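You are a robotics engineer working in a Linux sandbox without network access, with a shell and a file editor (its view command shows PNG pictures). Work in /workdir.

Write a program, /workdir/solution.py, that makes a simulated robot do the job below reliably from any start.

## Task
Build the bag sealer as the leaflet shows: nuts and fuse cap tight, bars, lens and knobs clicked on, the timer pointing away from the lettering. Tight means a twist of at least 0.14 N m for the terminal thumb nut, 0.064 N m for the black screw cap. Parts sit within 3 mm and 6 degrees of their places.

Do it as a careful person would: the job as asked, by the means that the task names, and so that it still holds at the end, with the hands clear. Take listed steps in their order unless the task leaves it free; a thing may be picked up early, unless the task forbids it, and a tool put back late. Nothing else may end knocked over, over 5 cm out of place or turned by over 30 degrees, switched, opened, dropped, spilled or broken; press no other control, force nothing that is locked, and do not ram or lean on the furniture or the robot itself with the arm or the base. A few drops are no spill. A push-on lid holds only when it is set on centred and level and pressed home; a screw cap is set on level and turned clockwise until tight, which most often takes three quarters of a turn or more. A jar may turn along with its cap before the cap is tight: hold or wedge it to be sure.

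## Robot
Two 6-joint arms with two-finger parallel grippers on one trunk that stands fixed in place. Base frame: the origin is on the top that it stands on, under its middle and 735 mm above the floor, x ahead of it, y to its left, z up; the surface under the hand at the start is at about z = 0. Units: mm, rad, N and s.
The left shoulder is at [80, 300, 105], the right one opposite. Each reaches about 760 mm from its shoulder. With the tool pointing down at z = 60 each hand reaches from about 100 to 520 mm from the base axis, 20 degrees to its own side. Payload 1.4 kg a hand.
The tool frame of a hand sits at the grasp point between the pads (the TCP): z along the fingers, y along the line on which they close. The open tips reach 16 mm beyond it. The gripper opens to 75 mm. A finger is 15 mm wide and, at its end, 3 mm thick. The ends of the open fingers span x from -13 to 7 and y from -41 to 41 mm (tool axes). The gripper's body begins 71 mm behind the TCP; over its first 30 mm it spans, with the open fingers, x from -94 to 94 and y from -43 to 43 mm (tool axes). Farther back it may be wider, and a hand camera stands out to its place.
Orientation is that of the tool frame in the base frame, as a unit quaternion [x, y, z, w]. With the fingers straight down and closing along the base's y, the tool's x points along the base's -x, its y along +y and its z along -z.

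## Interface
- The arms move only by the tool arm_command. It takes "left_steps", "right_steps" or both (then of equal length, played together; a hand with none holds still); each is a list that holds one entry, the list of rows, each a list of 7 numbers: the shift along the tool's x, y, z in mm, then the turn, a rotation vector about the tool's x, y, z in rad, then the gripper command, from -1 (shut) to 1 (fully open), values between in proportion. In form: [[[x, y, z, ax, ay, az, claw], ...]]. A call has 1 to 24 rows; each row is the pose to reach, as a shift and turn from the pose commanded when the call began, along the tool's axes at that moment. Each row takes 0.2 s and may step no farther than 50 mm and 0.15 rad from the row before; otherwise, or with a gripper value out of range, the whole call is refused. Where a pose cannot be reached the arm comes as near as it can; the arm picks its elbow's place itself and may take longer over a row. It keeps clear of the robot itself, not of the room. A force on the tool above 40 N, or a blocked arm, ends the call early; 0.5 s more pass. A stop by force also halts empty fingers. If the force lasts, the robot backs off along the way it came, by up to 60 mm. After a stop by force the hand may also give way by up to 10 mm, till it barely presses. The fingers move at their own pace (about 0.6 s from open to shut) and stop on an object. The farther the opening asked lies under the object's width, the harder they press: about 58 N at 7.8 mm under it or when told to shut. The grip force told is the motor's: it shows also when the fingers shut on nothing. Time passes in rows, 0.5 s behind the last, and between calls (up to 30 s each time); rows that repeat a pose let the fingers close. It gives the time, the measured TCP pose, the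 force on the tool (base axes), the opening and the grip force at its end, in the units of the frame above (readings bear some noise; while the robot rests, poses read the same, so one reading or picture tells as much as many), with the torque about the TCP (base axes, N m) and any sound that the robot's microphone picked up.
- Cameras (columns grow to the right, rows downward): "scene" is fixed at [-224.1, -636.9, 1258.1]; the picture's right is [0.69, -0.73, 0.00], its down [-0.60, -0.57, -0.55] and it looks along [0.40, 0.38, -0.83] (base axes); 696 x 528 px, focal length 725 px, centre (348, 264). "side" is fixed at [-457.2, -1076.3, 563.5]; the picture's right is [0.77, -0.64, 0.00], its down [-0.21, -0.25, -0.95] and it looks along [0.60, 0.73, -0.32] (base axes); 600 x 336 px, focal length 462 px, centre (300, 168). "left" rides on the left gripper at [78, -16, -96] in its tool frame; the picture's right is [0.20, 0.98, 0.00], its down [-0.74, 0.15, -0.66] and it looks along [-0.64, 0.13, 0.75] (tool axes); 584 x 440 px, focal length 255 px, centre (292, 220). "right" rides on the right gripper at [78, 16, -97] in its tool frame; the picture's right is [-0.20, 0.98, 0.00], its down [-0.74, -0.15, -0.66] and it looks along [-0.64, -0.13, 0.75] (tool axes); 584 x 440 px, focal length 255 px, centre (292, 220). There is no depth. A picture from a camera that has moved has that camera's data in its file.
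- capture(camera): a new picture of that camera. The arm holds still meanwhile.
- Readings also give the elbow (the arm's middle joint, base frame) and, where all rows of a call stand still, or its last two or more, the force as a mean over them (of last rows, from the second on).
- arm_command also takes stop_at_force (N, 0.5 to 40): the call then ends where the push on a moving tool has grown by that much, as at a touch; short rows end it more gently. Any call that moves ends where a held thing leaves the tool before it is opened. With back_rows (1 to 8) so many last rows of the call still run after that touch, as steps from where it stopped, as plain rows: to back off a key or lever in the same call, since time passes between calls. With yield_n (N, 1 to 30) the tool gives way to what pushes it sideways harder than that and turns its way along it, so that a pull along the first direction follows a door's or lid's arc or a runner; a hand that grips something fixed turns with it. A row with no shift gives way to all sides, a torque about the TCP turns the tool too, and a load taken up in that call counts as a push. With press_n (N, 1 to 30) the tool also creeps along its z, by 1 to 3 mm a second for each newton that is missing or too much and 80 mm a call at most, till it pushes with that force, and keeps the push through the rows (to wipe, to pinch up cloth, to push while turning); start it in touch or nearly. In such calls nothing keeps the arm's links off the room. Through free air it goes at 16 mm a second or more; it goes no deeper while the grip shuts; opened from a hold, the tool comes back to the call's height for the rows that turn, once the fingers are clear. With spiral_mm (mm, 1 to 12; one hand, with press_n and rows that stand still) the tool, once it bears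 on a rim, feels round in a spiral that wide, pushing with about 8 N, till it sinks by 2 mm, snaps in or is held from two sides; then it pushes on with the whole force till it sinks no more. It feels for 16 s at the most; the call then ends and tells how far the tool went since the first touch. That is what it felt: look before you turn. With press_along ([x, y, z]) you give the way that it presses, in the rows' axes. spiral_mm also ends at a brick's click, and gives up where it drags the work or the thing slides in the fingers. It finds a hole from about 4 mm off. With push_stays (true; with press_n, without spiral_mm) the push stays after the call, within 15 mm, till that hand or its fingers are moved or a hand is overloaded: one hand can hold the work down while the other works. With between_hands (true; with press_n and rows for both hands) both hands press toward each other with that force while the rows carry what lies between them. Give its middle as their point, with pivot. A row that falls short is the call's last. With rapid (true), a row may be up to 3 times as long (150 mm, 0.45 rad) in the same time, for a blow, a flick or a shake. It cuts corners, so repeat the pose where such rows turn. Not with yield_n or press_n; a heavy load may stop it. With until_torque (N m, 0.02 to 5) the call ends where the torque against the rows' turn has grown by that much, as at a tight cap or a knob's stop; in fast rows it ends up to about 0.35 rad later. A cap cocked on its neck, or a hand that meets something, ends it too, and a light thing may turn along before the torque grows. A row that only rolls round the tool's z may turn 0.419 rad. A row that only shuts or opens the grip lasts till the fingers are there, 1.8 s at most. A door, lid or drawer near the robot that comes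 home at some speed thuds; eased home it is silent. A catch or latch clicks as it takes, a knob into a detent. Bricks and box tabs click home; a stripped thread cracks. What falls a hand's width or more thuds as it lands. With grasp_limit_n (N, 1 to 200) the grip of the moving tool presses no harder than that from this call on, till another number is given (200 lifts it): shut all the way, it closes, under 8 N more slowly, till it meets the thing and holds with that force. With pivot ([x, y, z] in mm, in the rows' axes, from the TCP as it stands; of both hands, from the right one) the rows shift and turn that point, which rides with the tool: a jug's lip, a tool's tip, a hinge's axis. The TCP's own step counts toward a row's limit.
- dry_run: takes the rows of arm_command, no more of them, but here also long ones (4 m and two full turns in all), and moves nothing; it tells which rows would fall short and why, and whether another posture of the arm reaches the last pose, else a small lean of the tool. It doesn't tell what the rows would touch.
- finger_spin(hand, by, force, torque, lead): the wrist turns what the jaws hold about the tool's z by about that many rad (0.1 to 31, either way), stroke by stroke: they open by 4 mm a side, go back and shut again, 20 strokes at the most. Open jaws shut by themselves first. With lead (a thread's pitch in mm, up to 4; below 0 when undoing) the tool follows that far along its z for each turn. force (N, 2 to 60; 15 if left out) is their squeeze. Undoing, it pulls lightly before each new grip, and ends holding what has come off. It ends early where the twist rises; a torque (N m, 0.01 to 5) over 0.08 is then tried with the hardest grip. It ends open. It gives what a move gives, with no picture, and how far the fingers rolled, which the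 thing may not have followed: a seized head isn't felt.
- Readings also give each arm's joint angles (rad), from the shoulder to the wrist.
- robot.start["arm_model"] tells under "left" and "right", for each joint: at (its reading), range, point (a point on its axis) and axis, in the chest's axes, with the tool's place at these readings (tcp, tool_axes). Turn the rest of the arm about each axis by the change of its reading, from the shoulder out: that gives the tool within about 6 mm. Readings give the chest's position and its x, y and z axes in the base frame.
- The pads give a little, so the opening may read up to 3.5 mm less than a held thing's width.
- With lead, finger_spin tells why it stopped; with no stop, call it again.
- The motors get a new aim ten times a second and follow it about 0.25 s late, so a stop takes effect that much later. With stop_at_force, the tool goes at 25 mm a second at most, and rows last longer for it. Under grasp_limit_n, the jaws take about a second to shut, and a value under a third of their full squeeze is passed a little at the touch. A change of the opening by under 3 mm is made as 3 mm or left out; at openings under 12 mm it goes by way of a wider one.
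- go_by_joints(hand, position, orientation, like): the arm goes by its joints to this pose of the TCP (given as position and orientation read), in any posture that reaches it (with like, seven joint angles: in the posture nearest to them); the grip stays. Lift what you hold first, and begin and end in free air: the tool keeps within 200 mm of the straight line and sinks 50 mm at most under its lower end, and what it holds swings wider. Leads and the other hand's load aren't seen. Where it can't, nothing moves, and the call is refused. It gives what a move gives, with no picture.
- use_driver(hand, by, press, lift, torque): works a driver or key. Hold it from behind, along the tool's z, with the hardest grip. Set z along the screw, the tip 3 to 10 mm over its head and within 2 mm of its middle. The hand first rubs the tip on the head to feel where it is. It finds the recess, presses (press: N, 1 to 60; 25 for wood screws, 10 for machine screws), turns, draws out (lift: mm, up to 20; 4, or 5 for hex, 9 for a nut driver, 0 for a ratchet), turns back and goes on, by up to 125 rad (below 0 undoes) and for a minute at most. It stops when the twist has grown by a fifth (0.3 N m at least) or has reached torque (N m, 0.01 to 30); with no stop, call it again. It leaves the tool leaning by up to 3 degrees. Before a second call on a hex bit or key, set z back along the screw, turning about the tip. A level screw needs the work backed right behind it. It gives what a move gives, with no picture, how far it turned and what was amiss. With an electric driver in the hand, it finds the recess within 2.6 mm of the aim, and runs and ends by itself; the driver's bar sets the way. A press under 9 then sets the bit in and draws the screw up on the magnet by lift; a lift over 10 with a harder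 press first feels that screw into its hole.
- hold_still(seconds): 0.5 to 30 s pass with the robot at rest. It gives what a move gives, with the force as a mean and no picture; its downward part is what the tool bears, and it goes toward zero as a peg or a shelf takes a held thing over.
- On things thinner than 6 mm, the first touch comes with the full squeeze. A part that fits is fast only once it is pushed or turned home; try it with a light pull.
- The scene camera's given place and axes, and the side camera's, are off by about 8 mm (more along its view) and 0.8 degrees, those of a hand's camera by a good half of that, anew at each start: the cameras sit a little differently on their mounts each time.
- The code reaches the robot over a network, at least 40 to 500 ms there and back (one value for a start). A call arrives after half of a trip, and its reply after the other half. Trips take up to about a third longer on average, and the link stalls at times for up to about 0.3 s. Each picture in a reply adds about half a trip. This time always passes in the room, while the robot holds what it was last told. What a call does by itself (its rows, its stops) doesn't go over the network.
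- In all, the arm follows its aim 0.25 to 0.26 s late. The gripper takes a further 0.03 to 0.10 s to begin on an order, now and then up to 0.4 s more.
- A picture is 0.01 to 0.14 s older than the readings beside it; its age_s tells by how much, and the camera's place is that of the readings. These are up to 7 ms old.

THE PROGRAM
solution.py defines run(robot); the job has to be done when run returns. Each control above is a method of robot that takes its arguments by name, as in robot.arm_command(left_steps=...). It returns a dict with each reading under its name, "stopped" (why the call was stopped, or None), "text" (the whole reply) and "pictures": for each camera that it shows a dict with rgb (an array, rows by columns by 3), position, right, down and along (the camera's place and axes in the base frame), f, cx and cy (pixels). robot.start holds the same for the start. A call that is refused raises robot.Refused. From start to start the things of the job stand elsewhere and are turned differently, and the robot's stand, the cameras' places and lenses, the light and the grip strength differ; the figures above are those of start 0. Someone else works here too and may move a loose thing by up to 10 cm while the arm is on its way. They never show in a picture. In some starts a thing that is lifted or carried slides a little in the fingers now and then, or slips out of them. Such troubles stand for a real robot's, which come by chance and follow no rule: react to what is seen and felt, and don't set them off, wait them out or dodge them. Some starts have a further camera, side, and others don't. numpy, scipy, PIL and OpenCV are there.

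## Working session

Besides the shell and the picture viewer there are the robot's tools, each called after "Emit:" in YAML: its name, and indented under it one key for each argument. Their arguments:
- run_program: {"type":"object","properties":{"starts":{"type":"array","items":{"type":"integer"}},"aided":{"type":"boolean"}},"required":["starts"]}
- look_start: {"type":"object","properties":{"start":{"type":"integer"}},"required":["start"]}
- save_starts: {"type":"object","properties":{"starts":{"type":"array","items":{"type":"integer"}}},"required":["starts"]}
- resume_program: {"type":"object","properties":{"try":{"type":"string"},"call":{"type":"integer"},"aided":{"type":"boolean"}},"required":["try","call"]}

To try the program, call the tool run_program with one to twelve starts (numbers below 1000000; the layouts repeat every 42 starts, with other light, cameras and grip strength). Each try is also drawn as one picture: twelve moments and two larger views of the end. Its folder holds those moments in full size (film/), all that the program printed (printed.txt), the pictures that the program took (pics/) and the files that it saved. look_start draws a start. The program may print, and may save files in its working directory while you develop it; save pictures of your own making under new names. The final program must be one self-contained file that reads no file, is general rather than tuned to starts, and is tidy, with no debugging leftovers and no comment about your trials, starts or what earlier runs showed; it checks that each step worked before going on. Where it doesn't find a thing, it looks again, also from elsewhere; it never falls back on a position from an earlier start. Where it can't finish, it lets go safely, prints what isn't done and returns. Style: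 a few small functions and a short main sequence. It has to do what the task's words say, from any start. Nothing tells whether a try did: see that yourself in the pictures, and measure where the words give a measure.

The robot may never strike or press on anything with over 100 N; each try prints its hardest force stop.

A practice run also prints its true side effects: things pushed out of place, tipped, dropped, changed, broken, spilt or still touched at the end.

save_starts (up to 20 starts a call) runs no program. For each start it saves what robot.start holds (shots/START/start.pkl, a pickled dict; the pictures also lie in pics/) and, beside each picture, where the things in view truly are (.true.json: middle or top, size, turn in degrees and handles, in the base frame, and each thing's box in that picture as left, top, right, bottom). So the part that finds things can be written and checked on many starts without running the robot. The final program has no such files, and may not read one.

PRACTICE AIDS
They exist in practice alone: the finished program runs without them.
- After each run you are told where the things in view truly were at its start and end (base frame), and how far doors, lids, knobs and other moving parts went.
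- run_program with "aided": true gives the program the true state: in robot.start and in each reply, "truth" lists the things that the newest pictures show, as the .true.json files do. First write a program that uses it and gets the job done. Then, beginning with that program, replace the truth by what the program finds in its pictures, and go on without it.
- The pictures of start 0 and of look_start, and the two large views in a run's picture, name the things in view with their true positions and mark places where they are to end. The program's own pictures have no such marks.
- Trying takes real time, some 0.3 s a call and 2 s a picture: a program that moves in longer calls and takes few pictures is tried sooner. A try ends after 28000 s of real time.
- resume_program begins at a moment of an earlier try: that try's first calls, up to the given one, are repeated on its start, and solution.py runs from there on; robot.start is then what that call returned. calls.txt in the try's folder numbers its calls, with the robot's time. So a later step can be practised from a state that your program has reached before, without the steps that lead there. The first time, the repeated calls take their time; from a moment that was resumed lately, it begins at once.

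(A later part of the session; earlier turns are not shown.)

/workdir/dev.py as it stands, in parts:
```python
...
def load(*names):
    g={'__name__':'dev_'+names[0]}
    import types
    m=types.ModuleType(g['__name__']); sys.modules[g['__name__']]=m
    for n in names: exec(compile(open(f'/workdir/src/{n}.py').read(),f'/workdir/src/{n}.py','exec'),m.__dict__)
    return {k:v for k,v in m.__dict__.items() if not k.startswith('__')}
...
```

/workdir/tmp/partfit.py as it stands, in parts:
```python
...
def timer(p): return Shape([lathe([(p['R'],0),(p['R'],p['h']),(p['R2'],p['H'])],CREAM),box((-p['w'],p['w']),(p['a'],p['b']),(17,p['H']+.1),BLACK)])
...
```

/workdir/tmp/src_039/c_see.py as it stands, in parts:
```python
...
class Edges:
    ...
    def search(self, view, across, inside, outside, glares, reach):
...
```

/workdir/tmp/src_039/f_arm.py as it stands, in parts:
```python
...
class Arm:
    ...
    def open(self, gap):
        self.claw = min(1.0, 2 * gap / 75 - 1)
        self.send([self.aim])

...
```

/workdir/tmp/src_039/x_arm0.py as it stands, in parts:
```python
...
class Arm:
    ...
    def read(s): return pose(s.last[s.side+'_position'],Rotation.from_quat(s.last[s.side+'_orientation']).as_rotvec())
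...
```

View /workdir/tmp/m.png

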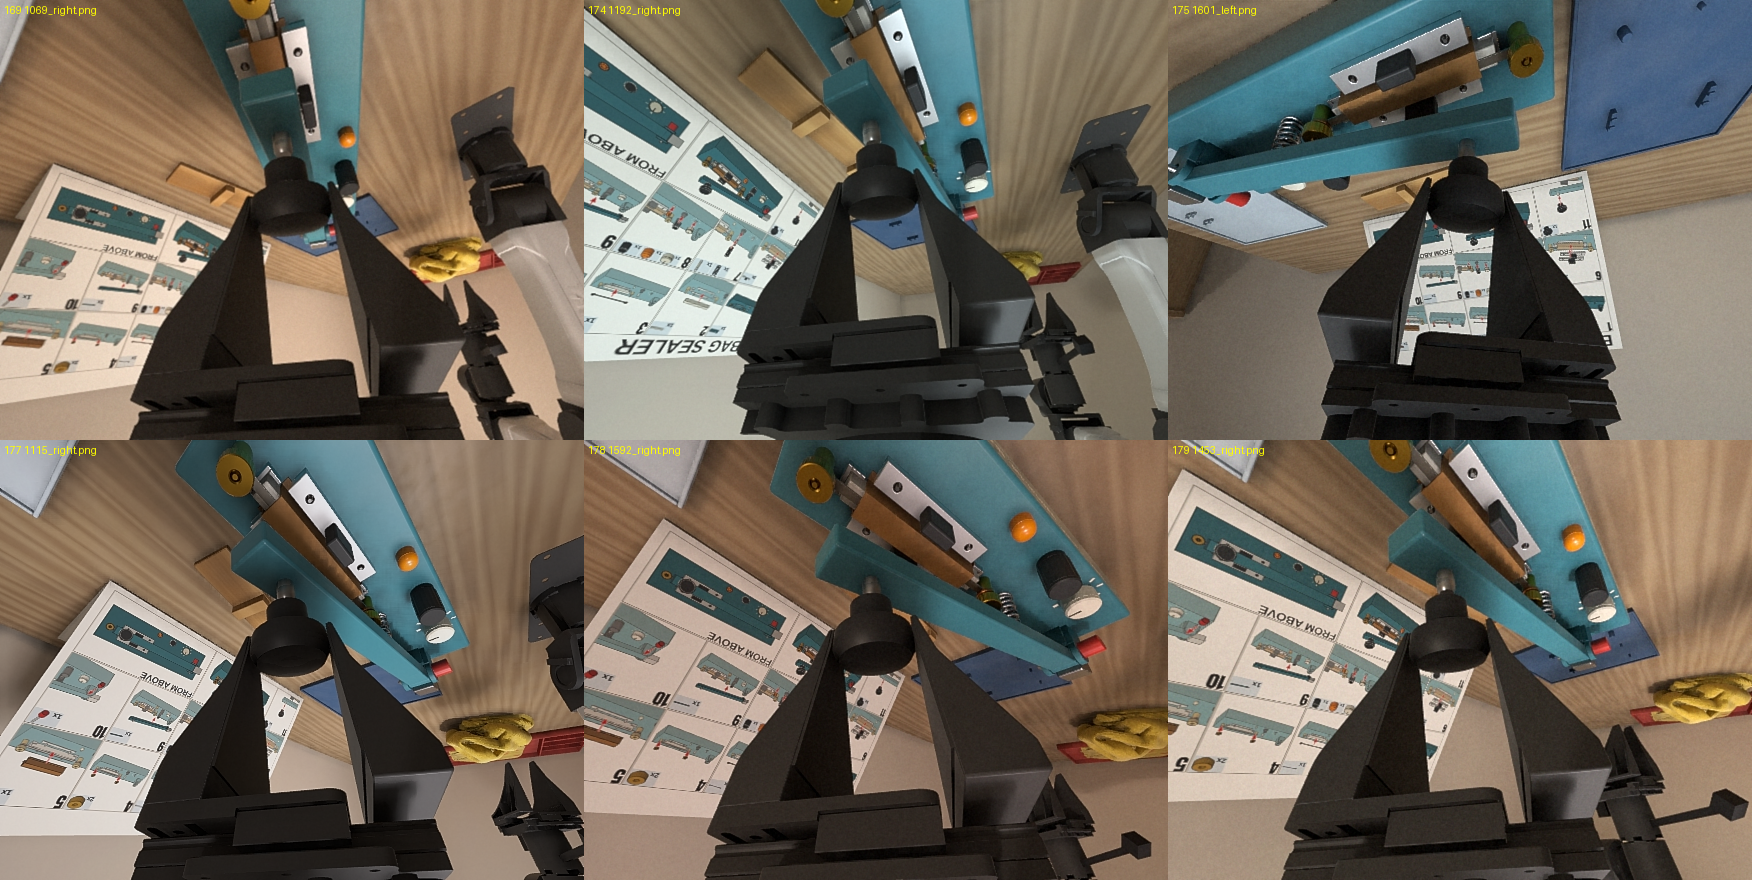

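```bash
cd /workdir && cat > tmp/pick.py <<'E'
"""Montage of given pictures: RUN then START:BACK pairs (BACK counts from the last picture)."""
import sys, glob, os
from PIL import Image, ImageDraw
run=sys.argv[1]; tiles=[]
for a in sys.argv[2:]:
    s,b=a.split(':')
    fs=sorted(glob.glob(f'runs/{run}_start{s}/pics/*.png'),key=lambda f:int(os.path.basename(f).split('_')[0]))
    f=fs[-int(b)]; im=Image.open(f).convert('RGB'); ImageDraw.Draw(im).text((4,4),a+' '+os.path.basename(f),fill=(255,255,0)); tiles.append(im.resize((584,440)))
c=3; W=Image.new('RGB',(584*c,440*((len(tiles)+c-1)//c)))
for k,t in enumerate(tiles): W.paste(t,(584*(k%c),440*(k//c)))
W.save('tmp/m.png')
E
python3 tmp/pick.py 039 169:22 174:22 175:22 180:22 180:3 169:14; grep -n -A22 "^def pointed" src/i_find.py
```

```text
259:def pointed(part, T, views, span=180):
260-    """The pose turned so that the timer's pointer lies along the dark line on its top. Other parts have none."""
261-    if part.name != "timer":
262-        return T
263-    turns, scores = T @ turn(Z, np.arange(-span, span)), np.zeros(2 * span)
264-    points = place(turns, [(x, y, 18) for x in np.arange(-4, 4.1, 0.25) for y in np.arange(3, 11.1)])
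265-    for view in views:
266-        light = view.brightness(points).reshape(-1, 33, 9)
267-        line = np.clip(np.minimum(light[:, :-16], light[:, 16:]) - light[:, 8:-8], 0, None) ** 0.5
268-        scores += line.mean(2).max(1) * max(0, unit(view.T[:3, 3] - T[:3, 3]) @ T[:3, 2] - 0.2)
269-    return turns[sum(np.roll(scores, k) for k in range(-3, 4)).argmax()]
270-
271-
272-def bore(part, T, views):
273-    """How surely the views show the dark mouth of a bore under a part in about this pose, above or below zero; and the pose."""
274-    found, score = fit(part.shape, T, doubt(2, 3, pose(part.middle)), views, slack=(0.4, 0.15), count=300), 0
275-    rings = np.multiply.outer([1, 0.55, 0.3], RIMS[part.name] * CIRCLE)
276-    for view, step in zip(views, found.steps):
277-        light = view.brightness(place(moved(T, step), rings))
278-        sight = T[:3, 3] - view.T[:3, 3]
279-        weight = max(0, unit(sight) @ T[:3, 2] - 0.25) / norm(sight) ** 2
280-        score += weight * (np.median(light[0]) - np.percentile(light[1:], 30) - 0.25)
281-    return score, found.T
```

View /workdir/tmp/m.png

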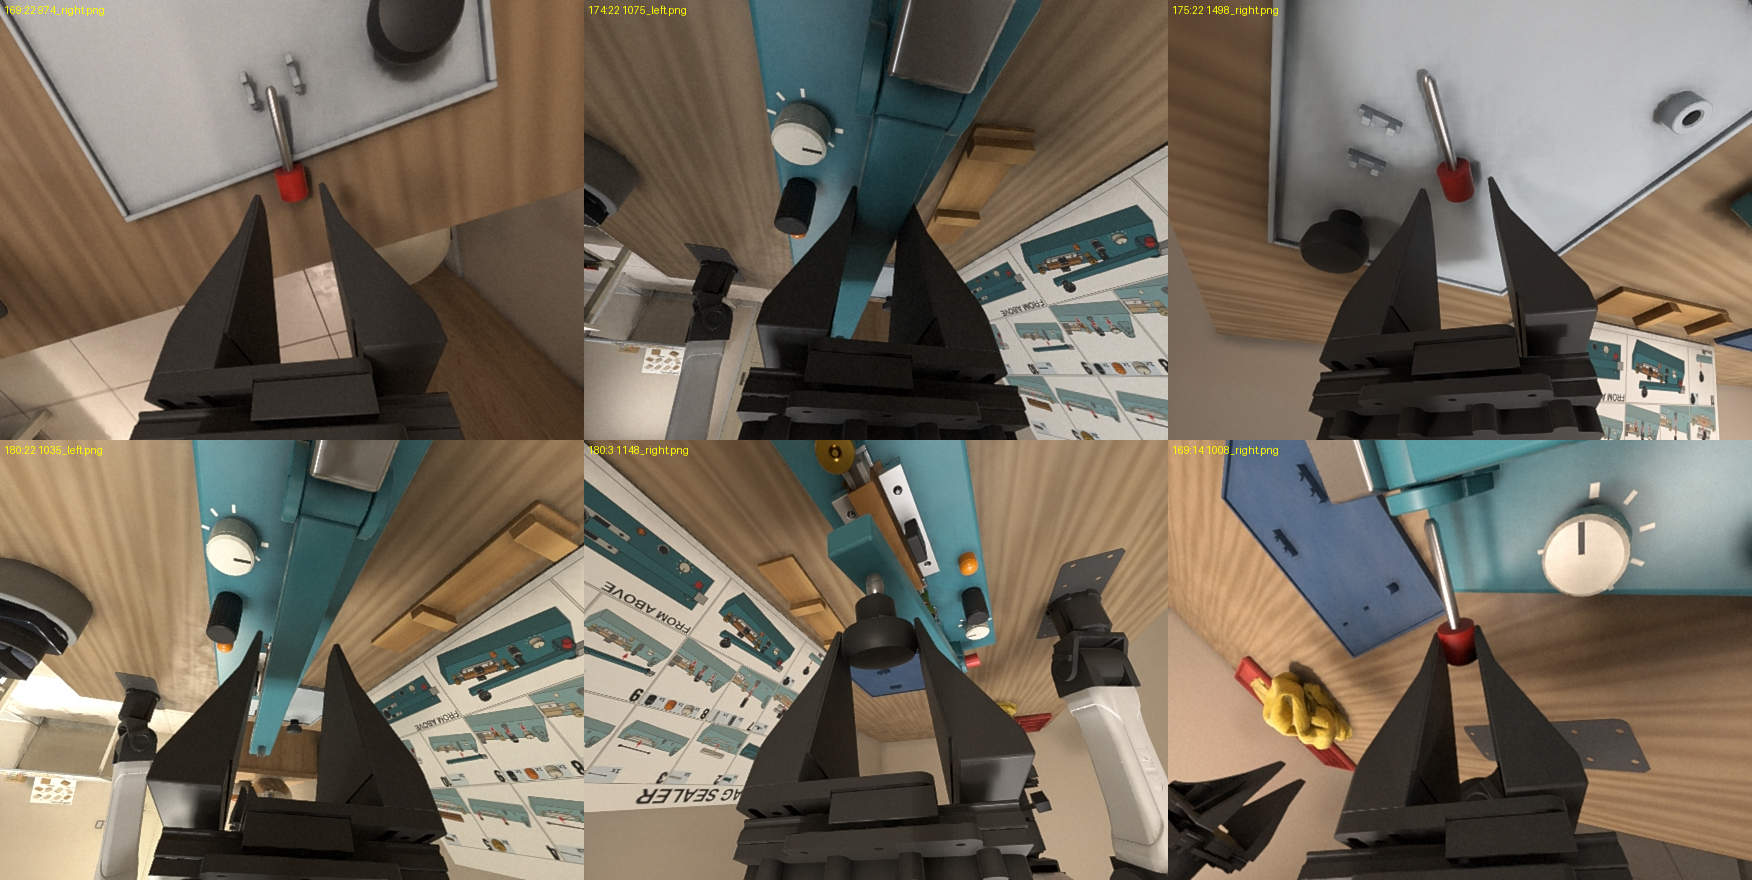

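```bash
cd /workdir && python3 tmp/pick.py 039 169:36 174:36 175:40 180:36 174:27 180:27; cat src/x_truth.py | head -60; for f in runs/03[3-8]_start*/log.txt; do awk -v f=$f '/^== timer/{p=1} /^== lens/{p=0} p&&/TRUTH|truth/{l=$0} END{if(l)print f, l}' $f; done | cut -c1-220
```

```text
NAMES={'insulator':'white insulator bar','strip':'heating strip','nut':'terminal thumb nut','cover':'brown non-stick cover','bar':'clamp bar','spring':'return spring','fuse':'fuse','timer':'white timer knob','lens':'orange lamp lens','cap':'black screw cap','lever':'sealer arm','pin':'red hinge pin','knob':'black push knob'}
def guess(part,t,sign=1):
    C=at(*t['centre'])@turn(Z,t['yaw'])
    R=turn(X,90) if part.name=='pin' else turn(X,sign*t['tilt'])
    return C@R@pose(-part.middle)
TRUTH={}
def watch(robot):
    cap=robot.capture
    def take(T):
        for t in T: TRUTH[(t['name'],round(t['centre'][0]/8),round(t['centre'][1]/8))]=t
    robot.truth=[]; take(robot.start.get('truth',[]))
    def capture(**k):
        r=cap(**k); take(r.get('truth',[])); robot.truth=r.get('truth',[]); return r
    robot.capture=capture
def from_truth(cell):
    get=lambda n:[t for t in TRUTH.values() if t['name']==n]; flat=lambda t:at(*t['centre'][:2])@turn(Z,t['yaw'])
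    find_furniture(cell); seen={}; SH=cell.body.T@inv(flat(get('sealer body')[0])); SH=at(*(cell.body.T-flat(get('sealer body')[0]))[:3,3])
    for p in cell.parts:
        k=seen[p.name]=seen.get(p.name,-1)+1; t=get(NAMES[p.name])[k]; best=None
        G=[guess(p,t)]
        if t['tilt']>2 or p.name=='pin':
            C=at(*t['centre']); G=[C@turn(Z,y)@turn(X,90 if p.name=='pin' else t['tilt'])@pose(-p.middle) for y in (np.arange(0,360,30) if p.round else t['yaw']+np.array([0,180]))]
        for T in G:
            T=SH@T
            V=sorted([v for v in cell.views if v.pixels(T[:3,3])[1] and v.cast(cell.scenery(),place(T,p.middle[None]))[0][0]>-1],key=lambda v:norm(v.T[:3,3]-T[:3,3]))[:5]
            F=fit(p.shape,T,doubt(3,12 if len(G)>2 else 1,pose(p.middle)),V,cell.scenery(),slack=(.5,.15),count=200)
            if best is None or F.support>best.support: best=F
        p.T=best.T; p.steady=t['tilt']<2; p.T=laid_flat(cell,p,p.T) if p.steady and p.name!='fuse' else p.T
        if p.name=='lever': cell.rest.T=p.T
        if p.name=='cap': settle_down(cell,p,facing(cell.views,p.T@pose(p.middle),cell.scenery(p),6))
        log(p.name,'%.2f'%best.support,place(p.T,p.middle),t['centre'],'tilt %.0f'%angle(p.T[:3,2],Z),t['tilt'])
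def true_of(robot,part,B):
    L=[t for t in robot.truth if t['name']==NAMES[part.name]]; b=[t for t in robot.truth if t['name']=='sealer body']
    B0=B
    if b: B=at(*b[0]['centre'][:2])@turn(Z,b[0]['yaw'])
    want=place(B@inv(B0)@part.goal,part.middle)
    if not L: return None
    t=min(L,key=lambda t:norm(t['centre']-want)); return (t['centre']-want)@B[:3,:3],t['tilt'],(t['yaw']-np.degrees(np.arctan2(B[1,0],B[0,0]))+180)%360-180
def truth_log(cell,arm,part):
    if not arm.robot.truth: return
    arm.robot.capture(camera=arm.side); LAST[0]=r=true_of(arm.robot,part,cell.body.T); log('  TRUE',part.name,r)
LAST=[None]
def dev_report(cell):
    T=list(TRUTH.values()); TRUTH.clear()
    pickle.dump(dict(views=[(cv2.imencode('.jpg',np.clip(v.rgb*.8,0,255).astype(np.uint8)[...,::-1],[1,96,cv2.IMWRITE_JPEG_SAMPLING_FACTOR,cv2.IMWRITE_JPEG_SAMPLING_FACTOR_444])[1],v.T,v.arm.mount,v.arm.side) for v in cell.views],
        body=cell.body.T,trays=[t.T for t in cell.trays],leaflet=cell.obstacles[-1].T,rest=cell.rest.T,parts=[(p.done,p.T) for p in cell.parts],truth=T,
        arms=[(a.flaws,a.mount) for a in cell.arms]),open('survey%d.pkl'%cell.surveys,'wb'))
    for p in cell.parts:
        L=[t for t in T if t['name']==NAMES[p.name]]
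        if p.done or not L: continue
        if p.T is None: log('RES',p.name,'NOT FOUND',[t['centre'] for t in L]); continue
        m=place(p.T,p.middle); t=min(L,key=lambda t:norm(t['centre']-m)); log('RES',p.name,m,m-t['centre'],'tilt %.0f/%d'%(angle(p.T[:3,2],Z),t['tilt']),p.steady)
```

View /workdir/tmp/m.png

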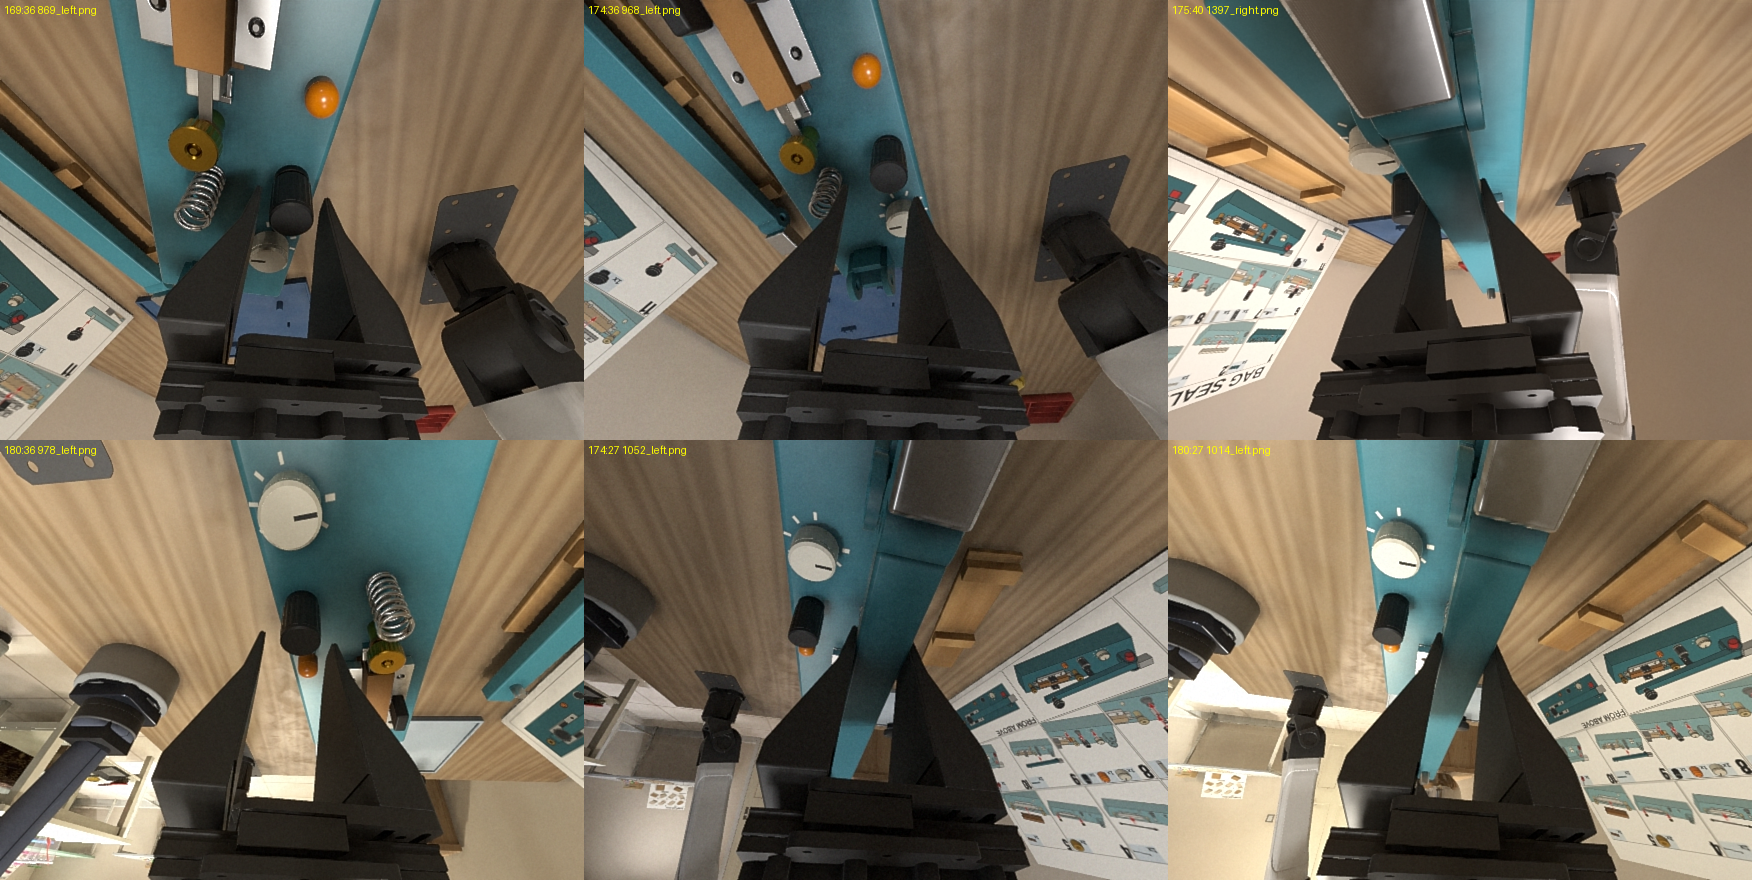

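```bash
cd /workdir && python3 tmp/pick.py 039 175:56 175:60 175:66; for f in runs/0[23][0-9]_start*/log.txt; do l=$(grep "TRUE timer" $f | tail -1); [ -n "$l" ] && echo "$f $l"; done | cut -c1-200
```

```text
runs/023_start0/log.txt   TRUE timer (array([0.3, 0.7, 0.2]), 0, np.float64(0.0))
runs/023_start1/log.txt   TRUE timer (array([-0.4,  0.3,  0.2]), 0, np.float64(2.0))
runs/023_start2/log.txt   TRUE timer (array([-1. ,  1.5,  0.2]), 0, np.float64(-11.0))
runs/023_start3/log.txt   TRUE timer (array([0.1, 0.1, 0.2]), 0, np.float64(-10.0))
runs/025_start0/log.txt   TRUE timer (array([0.3, 0.7, 0.3]), 0, np.float64(0.0))
runs/025_start10/log.txt   TRUE timer (array([-0.8,  0.8,  0.3]), 0, np.float64(-1.0))
runs/025_start3/log.txt   TRUE timer (array([0.1, 0.1, 0.3]), 0, np.float64(-1.0))
runs/025_start4/log.txt   TRUE timer (array([ 0.8, -0.9,  0.3]), 0, np.float64(-1.0))
runs/025_start6/log.txt   TRUE timer (array([ 0.4, -0.3,  0.3]), 0, np.float64(-2.0))
runs/025_start7/log.txt   TRUE timer (array([-0.2,  0.4,  0.3]), 0, np.float64(1.0))
runs/025_start8/log.txt   TRUE timer (array([0.3, 0.7, 0.3]), 0, np.float64(1.0))
runs/028_start11/log.txt   TRUE timer (array([-0.4,  0.3,  0.3]), 0, np.float64(0.0))
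runs/028_start12/log.txt   TRUE timer (array([-0.1, -0.9,  0.3]), 0, np.float64(2.0))
runs/028_start13/log.txt   TRUE timer (array([0.2, 0.5, 0.3]), 0, np.float64(0.0))
runs/028_start14/log.txt   TRUE timer (array([ 0.4, -0.7,  0.3]), 0, np.float64(0.0))
runs/028_start15/log.txt   TRUE timer (array([ 0.2, -0.3,  0.3]), 0, np.float64(0.0))
runs/028_start17/log.txt   TRUE timer (array([0. , 0. , 0.3]), 0, np.float64(0.0))
runs/028_start18/log.txt   TRUE timer (array([ 0.3, -0.5,  0.3]), 0, np.float64(1.0))
runs/028_start19/log.txt   TRUE timer (array([-0. , -1. ,  0.3]), 0, np.float64(0.0))
runs/028_start21/log.txt   TRUE timer (array([-0.1, -0.8,  0.3]), 0, np.float64(3.0))
runs/028_start22/log.txt   TRUE timer (array([ 0.1, -0.9,  0.3]), 0, np.float64(1.0))
runs/030_start12/log.txt   TRUE timer (array([-0.1, -0.9,  0.3]), 0, np.float64(2.0))
runs/030_start13/log.txt   TRUE timer (array([-0.7, -0.6,  0.3]), 0, np.float64(1.0))
runs/030_start20/log.txt   TRUE timer (array([-0.1,  0.1,  0.3]), 0, np.float64(-1.0))
runs/030_start22/log.txt   TRUE timer (array([-0.5,  0.8,  0.3]), 0, np.float64(1.0))
runs/030_start23/log.txt   TRUE timer (array([-0.2,  0.4,  0.3]), 0, np.float64(0.0))
runs/030_start24/log.txt   TRUE timer (array([0.1, 0.1, 0.3]), 0, np.float64(0.0))
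runs/030_start25/log.txt   TRUE timer (array([ 0.1, -0.7,  0.3]), 0, np.float64(1.0))
runs/030_start27/log.txt   TRUE timer (array([-0.2,  0.4,  0.3]), 0, np.float64(-1.0))
runs/030_start28/log.txt   TRUE timer (array([-0.9,  0.3,  0.3]), 0, np.float64(-1.0))
runs/030_start29/log.txt   TRUE timer (array([-0. ,  0.3,  0.3]), 0, np.float64(-2.0))
runs/034_start30/log.txt   TRUE timer (array([ 0.4, -0.7,  0.3]), 0, np.float64(0.0))
runs/034_start31/log.txt   TRUE timer (array([ 0.6, -1.4,  0.3]), 0, np.float64(1.0))
runs/034_start32/log.txt   TRUE timer (array([-0. ,  0.3,  0.3]), 0, np.float64(1.0))
runs/034_start33/log.txt   TRUE timer (array([ 0.4, -0.3,  0.3]), 0, np.float64(1.0))
runs/034_start34/log.txt   TRUE timer (array([-0.3, -0.9,  0.3]), 0, np.float64(1.0))
runs/034_start35/log.txt   TRUE timer (array([-0.2, -1. ,  0.3]), 0, np.float64(2.0))
runs/034_start37/log.txt   TRUE timer (array([-0.1,  0.3,  0.3]), 0, np.float64(0.0))
runs/034_start38/log.txt   TRUE timer (array([-0.1,  0.3,  0.3]), 0, np.float64(-1.0))
runs/034_start39/log.txt   TRUE timer (array([-0. , -0. ,  0.3]), 0, np.float64(2.0))
runs/034_start40/log.txt   TRUE timer (array([0.1, 0.1, 0.3]), 0, np.float64(2.0))
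runs/034_start41/log.txt   TRUE timer (array([ 0.4, -0.7,  0.3]), 0, np.float64(1.0))
runs/035_start42/log.txt   TRUE timer (array([0.3, 0.7, 0.3]), 0, np.float64(0.0))
runs/035_start44/log.txt   TRUE timer (array([-0.4, -0.2,  0.3]), 0, np.float64(2.0))
runs/035_start49/log.txt   TRUE timer (array([-0.2, -0.6,  0.3]), 0, np.float64(-1.0))
runs/035_start51/log.txt   TRUE timer (array([ 0.4, -0.3,  0.3]), 0, np.float64(1.0))
runs/035_start52/log.txt   TRUE timer (array([-1.1, -0.1,  0.3]), 0, np.float64(-1.0))
runs/035_start58/log.txt   TRUE timer (array([-0.4,  0.3,  0.3]), 0, np.float64(-1.0))
runs/035_start68/log.txt   TRUE timer (array([ 0.1, -0.7,  0.3]), 0, np.float64(-1.0))
runs/035_start69/log.txt   TRUE timer (array([-0.2,  0.4,  0.3]), 0, np.float64(-2.0))
runs/035_start70/log.txt   TRUE timer (array([-0.3, -1.4,  0.3]), 0, np.float64(1.0))
runs/035_start78/log.txt   TRUE timer (array([ 0.4, -0.3,  0.3]), 0, np.float64(1.0))
runs/036_start108/log.txt   TRUE timer (array([-0.9,  0.1,  0.3]), 0, np.float64(-2.0))
runs/036_start43/log.txt   TRUE timer (array([-0.4,  0.3,  0.3]), 0, np.float64(3.0))
runs/036_start46/log.txt   TRUE timer (array([ 0.8, -0.9,  0.3]), 0, np.float64(1.0))
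runs/036_start47/log.txt   TRUE timer (array([0.6, 0.3, 0.3]), 0, np.float64(0.0))
runs/036_start48/log.txt   TRUE timer (array([ 0.4, -0.3,  0.3]), 0, np.float64(0.0))
runs/036_start50/log.txt   TRUE timer (array([ 0. , -0.3,  0.3]), 0, np.float64(1.0))
runs/036_start53/log.txt   TRUE timer (array([-0.4,  0.3,  0.3]), 0, np.float64(-2.0))
runs/036_start54/log.txt   TRUE timer (array([0. , 0.1, 0.3]), 0, np.float64(0.0))
runs/036_start55/log.txt   TRUE timer (array([ 0.3, -0.5,  0.3]), 0, np.float64(1.0))
runs/036_start56/log.txt   TRUE timer (array([-0.2,  1. ,  0.3]), 0, np.float64(0.0))
runs/036_start93/log.txt   TRUE timer (array([ 0.4, -0.3,  0.3]), 0, np.float64(0.0))
runs/037_start17/log.txt   TRUE timer (array([-0. ,  0. ,  0.3]), 0, np.float64(3.0))
runs/037_start20/log.txt   TRUE timer (array([-0.1,  0.1,  0.3]), 0, np.float64(0.0))
runs/037_start23/log.txt   TRUE timer (array([-0.2,  0.4,  0.3]), 0, np.float64(-4.0))
runs/037_start29/log.txt   TRUE timer (array([-0. ,  0.3,  0.3]), 0, np.float64(1.0))
```

View /workdir/tmp/m.png

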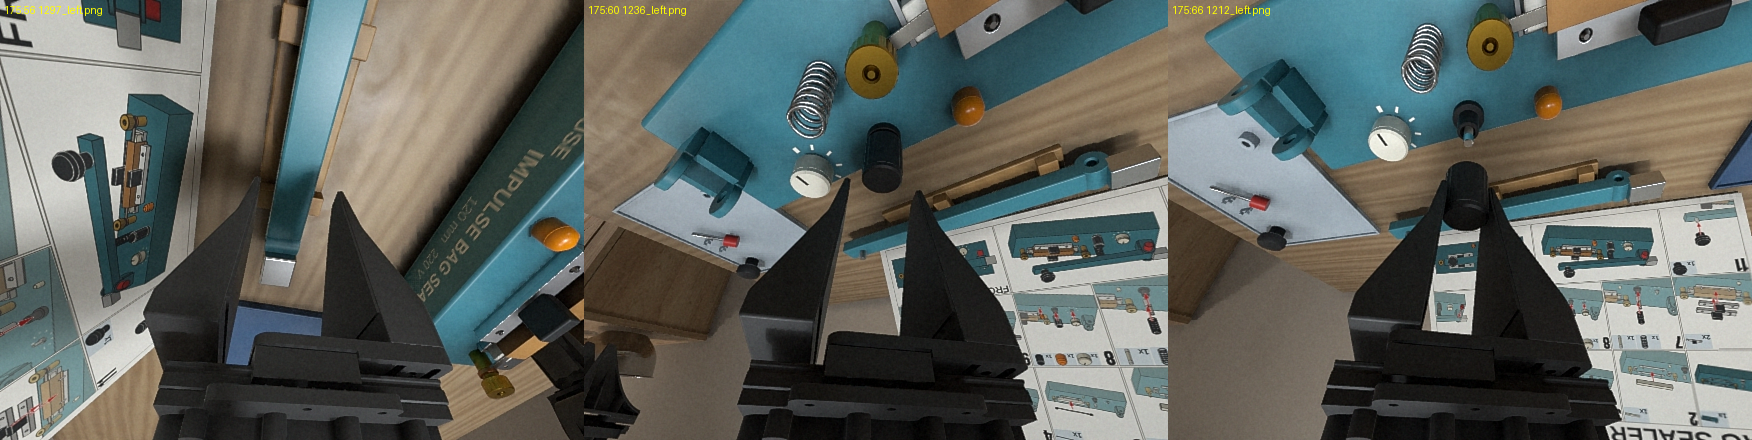

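```bash
cd /workdir && cat src/x_log.py | cut -c1-260; for f in runs/037_start23 runs/037_start17 runs/036_start43 runs/028_start21; do echo $f; awk '/^== timer/{p=1} /^== lens/{p=0} p' $f/log.txt | grep -E "lined|entered|looked|push|relaxed|TRUE|measure|miss \[" | cut -c1-170 | tail -18; done
```

```text
import pickle,time,re,traceback
LOG=open('log.txt','w')
np.set_printoptions(suppress=True,linewidth=200,precision=1)
def log(*a): print(*a,file=LOG,flush=True)
DEG=np.r_[1,1,1,57.3,57.3,57.3]
SNAPS=[0]
def snap(view,items,name):
    SNAPS[0]+=1
    pickle.dump(dict(rgb=cv2.imencode('.jpg',np.clip(view.rgb,0,255).astype(np.uint8)[...,::-1],[1,95])[1],T=view.T,items=[([k for k,s in SHAPES.items() if s is sh] or ['body'])[0:1]+[T] for sh,T in items],gap=view.arm.gap,mount=view.arm.mount),open('s%03d_%s.
def sound(arm):
    return ' | '.join(l for l in arm.reply['text'].split('\n') if l and not re.match(r'(t:|stops so far|left_|right_|chest|(left|right) joints allow)',l))
def heard(arm):
    if sound(arm) and arm.reply['t']>0: log('      >>',sound(arm)[:200],[k for k in arm.reply if not re.match(r'(t$|left|right|chest|stopped|text|pictures|truth)',k)])
def state(arm,seat,tag):
    D=inv(seat)@arm.held
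    log(tag,D[:3,3],'tilt %.1f'%angle(D[:3,2],Z),'' if len(arm.load.symmetries)>2 else 'yaw %.1f'%np.degrees(np.arctan2(D[1,0],D[0,0])),'F',np.array(arm.reply[arm.side+'_wrist_force'])@seat[:3,:3],'gap',arm.gap)
def truth_log(cell,arm,part): pass
CREEP=open('creep.txt','w')
def crept(arm,start,change):
    print(arm.side,arm.load.name if arm.load else '-',*('%.4f'%v for v in np.r_[start,change,arm.chain.solve(arm.read)[0][0]-start-change,arm.lead(start+change,np.ones(6))]),file=CREEP,flush=True)
def dev_cap(cell):
    if max(a.reply['t'] for a in cell.arms)>4200 or max(p.tries for p in cell.parts)>9: raise Trouble('DEV CAP')
NUDGE=open('nudge.txt','w')
def nudged(arm,change,left,lag,lead,extra):
    print(arm.side,arm.load.name if arm.load else '-','%.1f'%arm.reply['t'],*('%.1f'%(v*1000) for v in np.r_[arm.q,change,change-left,lag,lead,extra,arm.lead(arm.q,np.ones(6)),arm.lead(arm.q,-np.ones(6))]),file=NUDGE,flush=True)
runs/037_start23
    measure 0.72 [ 0.  -0.   0.1  0.6 -0.8 -0.1]
    measure 0.70 [ 0.1 -0.1  0.1  0.1 -0.6  0. ]
  miss [-1.7 -0.8  3.1] tilt 1.9 t 465.9
    measure 0.69 [ 0.  -0.1  0.   0.8 -0.8 -0.2]
  miss [-0.6 -0.1  0.1] tilt 1.6 t 469.6
    measure 0.71 [-0.  -0.1  0.1  0.6 -0.9 -0.1]
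  miss [0.3 0.3 0.2] tilt 1.5 t 479.9
  lined [-0.7 -0.3 15.5] tilt 0.8 yaw 2.1 F [0.2 0.3 1.3] gap 27.0
  entered [-0.7 -1.9  8.5] tilt 0.6 yaw 2.3 F [ 4.9 -1.3 -0.1] gap 27.0
    measure 0.76 [-0.  -0.1  0.1  0.5 -1.1 -0.1]
  looked [-0.3  0.6  1.7] tilt 0.6 yaw -1.7 F [ 0.4  0.1 -1. ] gap 27.0
  TRUE timer (array([-0.2,  0.4,  2.3]), 1, np.float64(-5.0))
  push 10 [-0.5 -1.7 -0.9] tilt 0.7 yaw -1.6 F [-2.9  1.3 10.6] gap 27.0
  push 14 [ 0.3 -3.7 -2.8] tilt 0.9 yaw -1.3 F [ 1.5 -0.7 11.9] gap 27.0
  push 18 [ 0.6 -4.5 -4.8] tilt 1.3 yaw -1.4 F [ 1.5 -0.8 16.1] gap 27.0
  push 22 [ 1.3 -5.2 -6.7] tilt 1.4 yaw -1.1 F [ 3.1 -0.3 19.9] gap 27.0
  relaxed [-0.7  0.9 -0.8] tilt 0.8 yaw -2.0 F [-0.4  0.4  0.6] gap 27.0
  TRUE timer (array([-0.2,  0.4,  0.3]), 0, np.float64(-4.0))
runs/037_start17
    see h0 [51.  53.5 60.7] [-2.4 -1.3 -0.6  0.3 -0.7 -0.9] miss [-0.6 -0.1  1.   2.   0.   4.2]
    measure 0.58 [-0.4 -0.2  0.3  0.1  1.1 -0. ]
    measure 0.69 [-0.  -0.2 -0.1  0.3  0.7 -0.1]
    measure 0.76 [ 0.  -0.2 -0.2  0.4  1.2 -0.1]
  miss [-2.7  0.7  0.7] tilt 0.8 t 681.8
    measure 0.76 [-0.  -0.2 -0.2  0.3  1.2 -0.1]
  miss [-0.5 -0.1  0.2] tilt 0.7 t 685.8
  lined [ 0.2  0.2 15.7] tilt 0.6 yaw -1.1 F [ 1.6 -0.1 -1.9] gap 26.5
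  entered [ 0.7 -0.3  8. ] tilt 0.7 yaw -1.1 F [ 5.  -2.4 -0.8] gap 26.5
    measure 0.77 [ 0.1 -0.2 -0.2  0.3  1.2 -0.1]
  looked [-0.2 -0.1  1.7] tilt 0.4 yaw -0.1 F [-1.8 -0.5  0.8] gap 26.5
  TRUE timer (array([-0. ,  0. ,  2.3]), 2, np.float64(2.0))
  push 10 [-0.3 -1.5  0.1] tilt 0.7 yaw -0.0 F [-1.4  0.7  9.2] gap 26.5
  push 14 [ 1.  -0.4 -1. ] tilt 0.9 yaw -0.1 F [ 2.2 -2.  11.4] gap 26.5
  push 18 [ 0.8 -1.2 -2.7] tilt 1.2 yaw 0.1 F [-0.8  0.  16.3] gap 26.5
  push 22 [ 1.5 -1.9 -3.6] tilt 1.3 yaw 0.0 F [ 2.9 -1.8 19.4] gap 26.5
  relaxed [-1.  -1.1 -0.4] tilt 0.4 yaw 0.1 F [ 2.3 -1.2 -3.1] gap 26.5
  TRUE timer (array([-0. ,  0. ,  0.3]), 0, np.float64(3.0))
runs/036_start43
    see h0 [70.8 65.9 64.6] [-1.1 -1.2 -0.9  0.2 -0.5 -1.9] miss [ 0.   0.6  1.1  0.1  0.3 -0. ]
    measure 0.75 [-0.2 -0.2 -0.3  0.3  1.  -0. ]
    measure 0.77 [-0.1 -0.2 -0.3  0.5  0.9 -0. ]
    measure 0.73 [-0.1 -0.2 -0.4  0.4  0.9  0. ]
  miss [-1.4  0.2  2.4] tilt 0.6 t 1166.5
    measure 0.77 [-0.1 -0.2 -0.3  0.3  0.9  0. ]
  miss [ 0.1 -0.5  0. ] tilt 0.2 t 1181.2
  lined [-0.4  0.2 15.9] tilt 0.7 yaw 0.9 F [ 4.5 -0.6 -2.6] gap 26.6
  entered [0.2 0.8 8.4] tilt 0.3 yaw 0.9 F [4.5 0.5 0.2] gap 26.6
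    measure 0.77 [-0.  -0.2 -0.5  0.4  0.6 -0. ]
  looked [-1.  -0.1  0.5] tilt 0.5 yaw -0.9 F [-8.  -0.6  3.2] gap 26.6
  TRUE timer (array([-0.4,  0.3,  1.3]), 2, np.float64(3.0))
  push 10 [-0.2 -0.4 -1.2] tilt 0.2 yaw -0.9 F [-2.2 -0.7  8.5] gap 26.6
  push 14 [ 0.  -0.7 -2.4] tilt 0.2 yaw -0.7 F [-3.3  0.1 14.8] gap 26.6
  push 18 [ 1.4 -1.2 -4.3] tilt 0.5 yaw -0.9 F [ 2.8 -0.4 15.6] gap 26.6
  push 22 [ 3.3 -1.8 -7.1] tilt 0.8 yaw -0.7 F [-3.7 -0.8 22.8] gap 26.6
  relaxed [-1.4  0.6 -1.1] tilt 0.5 yaw -1.0 F [-0.3  0.1 -1.4] gap 26.6
  TRUE timer (array([-0.4,  0.3,  0.3]), 0, np.float64(3.0))
runs/028_start21
    measure 0.60 [ 0.   0.  -0.2 -0.1 -0.3  0. ]
    measure 0.67 [ 0.2  0.  -0.3 -0.1 -0.2  0. ]
    measure 0.63 [ 0.3 -0.  -0.6 -0.2 -0.  -0. ]
  miss [-0.4  0.6 -3.1] tilt 0.4 t 1470.4
    measure 0.65 [ 0.2  0.1 -0.3 -0.3 -0.3  0. ]
  miss [-0.2 -0.4  0.1] tilt 0.3 t 1477.9
  lined [ 0.9  0.8 15.8] tilt 1.3 yaw -2.1 F [-0.5 -0.8 -0.4] gap 26.9
  entered [0.  0.1 7.8] tilt 1.0 yaw -2.0 F [-1.3 -1.9 -0.9] gap 26.9
    measure 0.68 [ 0.2  0.1 -0.4 -0.3 -0.4  0. ]
  looked [ 0.3 -0.4  4. ] tilt 0.1 yaw 0.5 F [-0.8 -0.2 -0.5] gap 26.9
  TRUE timer (array([ 0.6, -2. ,  4.3]), 4, np.float64(2.0))
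  push 10 [ 0.1 -0.3  1. ] tilt 0.7 yaw 0.7 F [0.3 1.1 6.1] gap 26.9
  push 14 [-0.3 -0.5 -0.4] tilt 0.9 yaw 0.5 F [ 0.3 -0.1 12.3] gap 26.9
  push 18 [-0.2 -0.8 -0.9] tilt 1.0 yaw 0.6 F [ 1.8 -0.5 16.3] gap 26.9
  push 22 [ 0.3 -2.  -3.1] tilt 1.6 yaw 0.2 F [ 0.8  0.6 18.8] gap 26.9
  push 26 [-0.9 -2.8 -5.1] tilt 2.0 yaw 0.2 F [-1.8  1.6 22.5] gap 26.9
  relaxed [ 0.2  0.4 -0.9] tilt 0.8 yaw 0.5 F [-0.8 -0.4 -1. ] gap 26.9
  TRUE timer (array([-0.1, -0.8,  0.3]), 0, np.float64(3.0))
```

```bash
cd /workdir && cat > tmp/yaw.py <<'E'
import glob,re,pickle,numpy as np
inv=np.linalg.inv; rows=[]
for d in sorted(glob.glob('runs/03[04-7]_start*')):
    try: t=open(d+'/log.txt').read()
    except: continue
    m=re.search(r'== timer.*?(?:== lens|\Z)',t,re.S)
    if not m or 'TROUBLE' in m[0]: continue
    s=m[0]; tr=re.findall(r'TRUE timer.*float64\((.*?)\)',s); be=re.findall(r'relaxed.*yaw (\S+)',s); li=re.findall(r'lined.*yaw (\S+)',s)
    fs=sorted(glob.glob(d+'/s*_m_timer.pkl'))
    if not(tr and be and fs) or s.count('  gap ')>1: continue
    H=[]
    for f in fs:
        p=pickle.load(open(f,'rb')); H.append(p['mount']@inv(p['T'])@p['items'][0][1])
    y=np.array([np.degrees(np.arctan2((inv(H[-1])@h)[1,0],(inv(H[-1])@h)[0,0])) for h in H])
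    e=float(be[-1])-float(tr[-1])+y
    rows.append((e[-2],e[:-1].mean(),float(tr[-1]),float(li[-1]),e[:-1].std())); print(d[5:],e.round(1),'true',tr[-1],'lined',li[-1])
r=np.array(rows); print(len(r),'rms last-before-entry %.2f, mean of all %.2f, true %.2f, lined %.2f, scatter %.2f'%tuple(np.sqrt((r**2).mean(0))))
E
python3 tmp/yaw.py | tail -50
```

```text
030_start12 [-2.2 -1.1 -1.1 -2.1 -2.1 -2.1] true 2.0 lined -0.5
030_start13 [-0.4 -1.4 -1.4 -0.4 -1.4] true 1.0 lined 1.1
030_start20 [0.1 1.1 0.1 0.1 1.1 1.1] true -1.0 lined -0.1
030_start23 [ 2.3  0.3 -0.7 -0.7 -0.7] true 0.0 lined -1.0
030_start24 [-0.9 -0.9  0.1  0.1  0.1  0.1  1.1] true 0.0 lined 0.2
030_start25 [-0.9  0.1  0.1 -0.9 -0.9  0.1] true 1.0 lined -1.0
030_start27 [1.1 0.1 1.1 1.1 1.1] true -1.0 lined 0.9
030_start28 [-1.9  1.1  1.1  1.1  1.1] true -1.0 lined 0.0
030_start29 [1.1 2.  2.  2.  1.  0.  2.  2. ] true -2.0 lined 0.0
034_start30 [0.1 0.  0.  0.1 0.1] true 0.0 lined -0.0
034_start32 [-0.1 -1.  -0.1 -1.1 -1.2 -1.1] true 1.0 lined -0.2
034_start33 [-2.  -1.1 -2.1 -1. ] true 1.0 lined -0.9
034_start34 [-1. -1. -1. -1. -2.] true 1.0 lined -0.0
034_start35 [-2.8 -0.9 -0.9 -1.9 -0.9] true 2.0 lined -0.9
034_start37 [-0.8  1.1  1.   0.   0.   2. ] true 0.0 lined -1.0
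034_start38 [0.5 1.5 1.5 1.5 1.5] true -1.0 lined 0.1
034_start39 [ 0.8 -1.3 -0.1 -1.2 -0.2 -0.2 -2.2 -0.2] true 2.0 lined -1.8
034_start40 [-0.3 -1.2 -2.2 -2.2 -1.2] true 2.0 lined -1.3
034_start41 [-0.1 -0.3 -0.2 -1.2 -0.2 -1.2 -0.2] true 1.0 lined -0.2
035_start42 [-0.7  0.3  0.3 -0.7] true 0.0 lined 0.1
035_start44 [-0.7 -1.8 -1.7 -1.7 -1.7 -1.7] true 2.0 lined -0.1
035_start49 [-0.1  0.9 -0.1  0.9  0.9 -0.1] true -1.0 lined 0.1
035_start51 [-1.1  0.  -0.1 -0.1 -1.1 -1.1] true 1.0 lined -0.7
035_start52 [1.2 1.1 0.1 0.1 0.1 1.1 0.1] true -1.0 lined 0.6
035_start58 [4.8 0.8 1.8 0.8 0.8 1.8 1.8] true -1.0 lined 1.0
035_start68 [-0.1  0.9  1.9  0.9  0.9] true -1.0 lined 0.3
035_start69 [1.8 1.8 1.8 1.8 1.8 1.8 1.8 1.8] true -2.0 lined 0.1
035_start70 [-1.8  0.1 -0.9 -0.9  0.1] true 1.0 lined -1.1
035_start78 [-0.7 -0.7 -1.7 -0.7 -1.7] true 1.0 lined 0.3
036_start108 [2.3 2.3 2.3 2.3 2.3 2.3 1.3] true -2.0 lined 0.0
036_start43 [-2. -3. -4. -3. -4.] true 3.0 lined 0.9
036_start46 [-2.7 -0.7  0.3 -0.7 -0.7 -0.7  0.3  0.3] true 1.0 lined 1.4
036_start47 [ 1.2 -2.8  0.2 -0.8] true 0.0 lined 2.8
036_start48 [-7.2  1.8  0.7 -0.3  1.7 -0.3  1.7  1.7] true 0.0 lined 1.7
036_start50 [-0.2 -2.1 -0.1 -4.2 -1.2 -1.  -1.  -0.1] true 1.0 lined 0.2
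036_start54 [-0.5 -0.5 -1.5 -1.5 -1.5 -0.5  0.5] true 0.0 lined -0.1
036_start55 [ 0.3 -0.7 -0.7 -0.7] true 1.0 lined -0.2
036_start56 [1.1 0.2 0.1 0.1 0.1] true 0.0 lined -0.1
036_start93 [0.1 2.4 0.1 0.1 0.  0.3] true 0.0 lined -0.3
037_start23 [-2.8  3.1  2.   5.1  1.9  4.   2. ] true -4.0 lined 2.1
037_start29 [-16.2  -2.8  -0.8  -0.8  -1.8] true 1.0 lined 0.1
41 rms last-before-entry 1.46, mean of all 1.41, true 1.38, lined 0.90, scatter 1.37
```

```bash
cd /workdir && python3 - <<'E'
import glob,os
from PIL import Image, ImageDraw
fs=sorted(glob.glob('runs/039_start168/pics/*.png'),key=lambda f:int(os.path.basename(f).split('_')[0]))
print(len(fs))
sel=fs[-135:]
W=Image.new('RGB',(146*14,110*10))
for k,f in enumerate(sel):
    im=Image.open(f).convert('RGB').resize((146,110)); ImageDraw.Draw(im).text((2,2),str(len(sel)-k),fill=(255,255,0)); W.paste(im,(146*(k%14),110*(k//14)))
W.save('tmp/m.png')
E
```

```text
317
```

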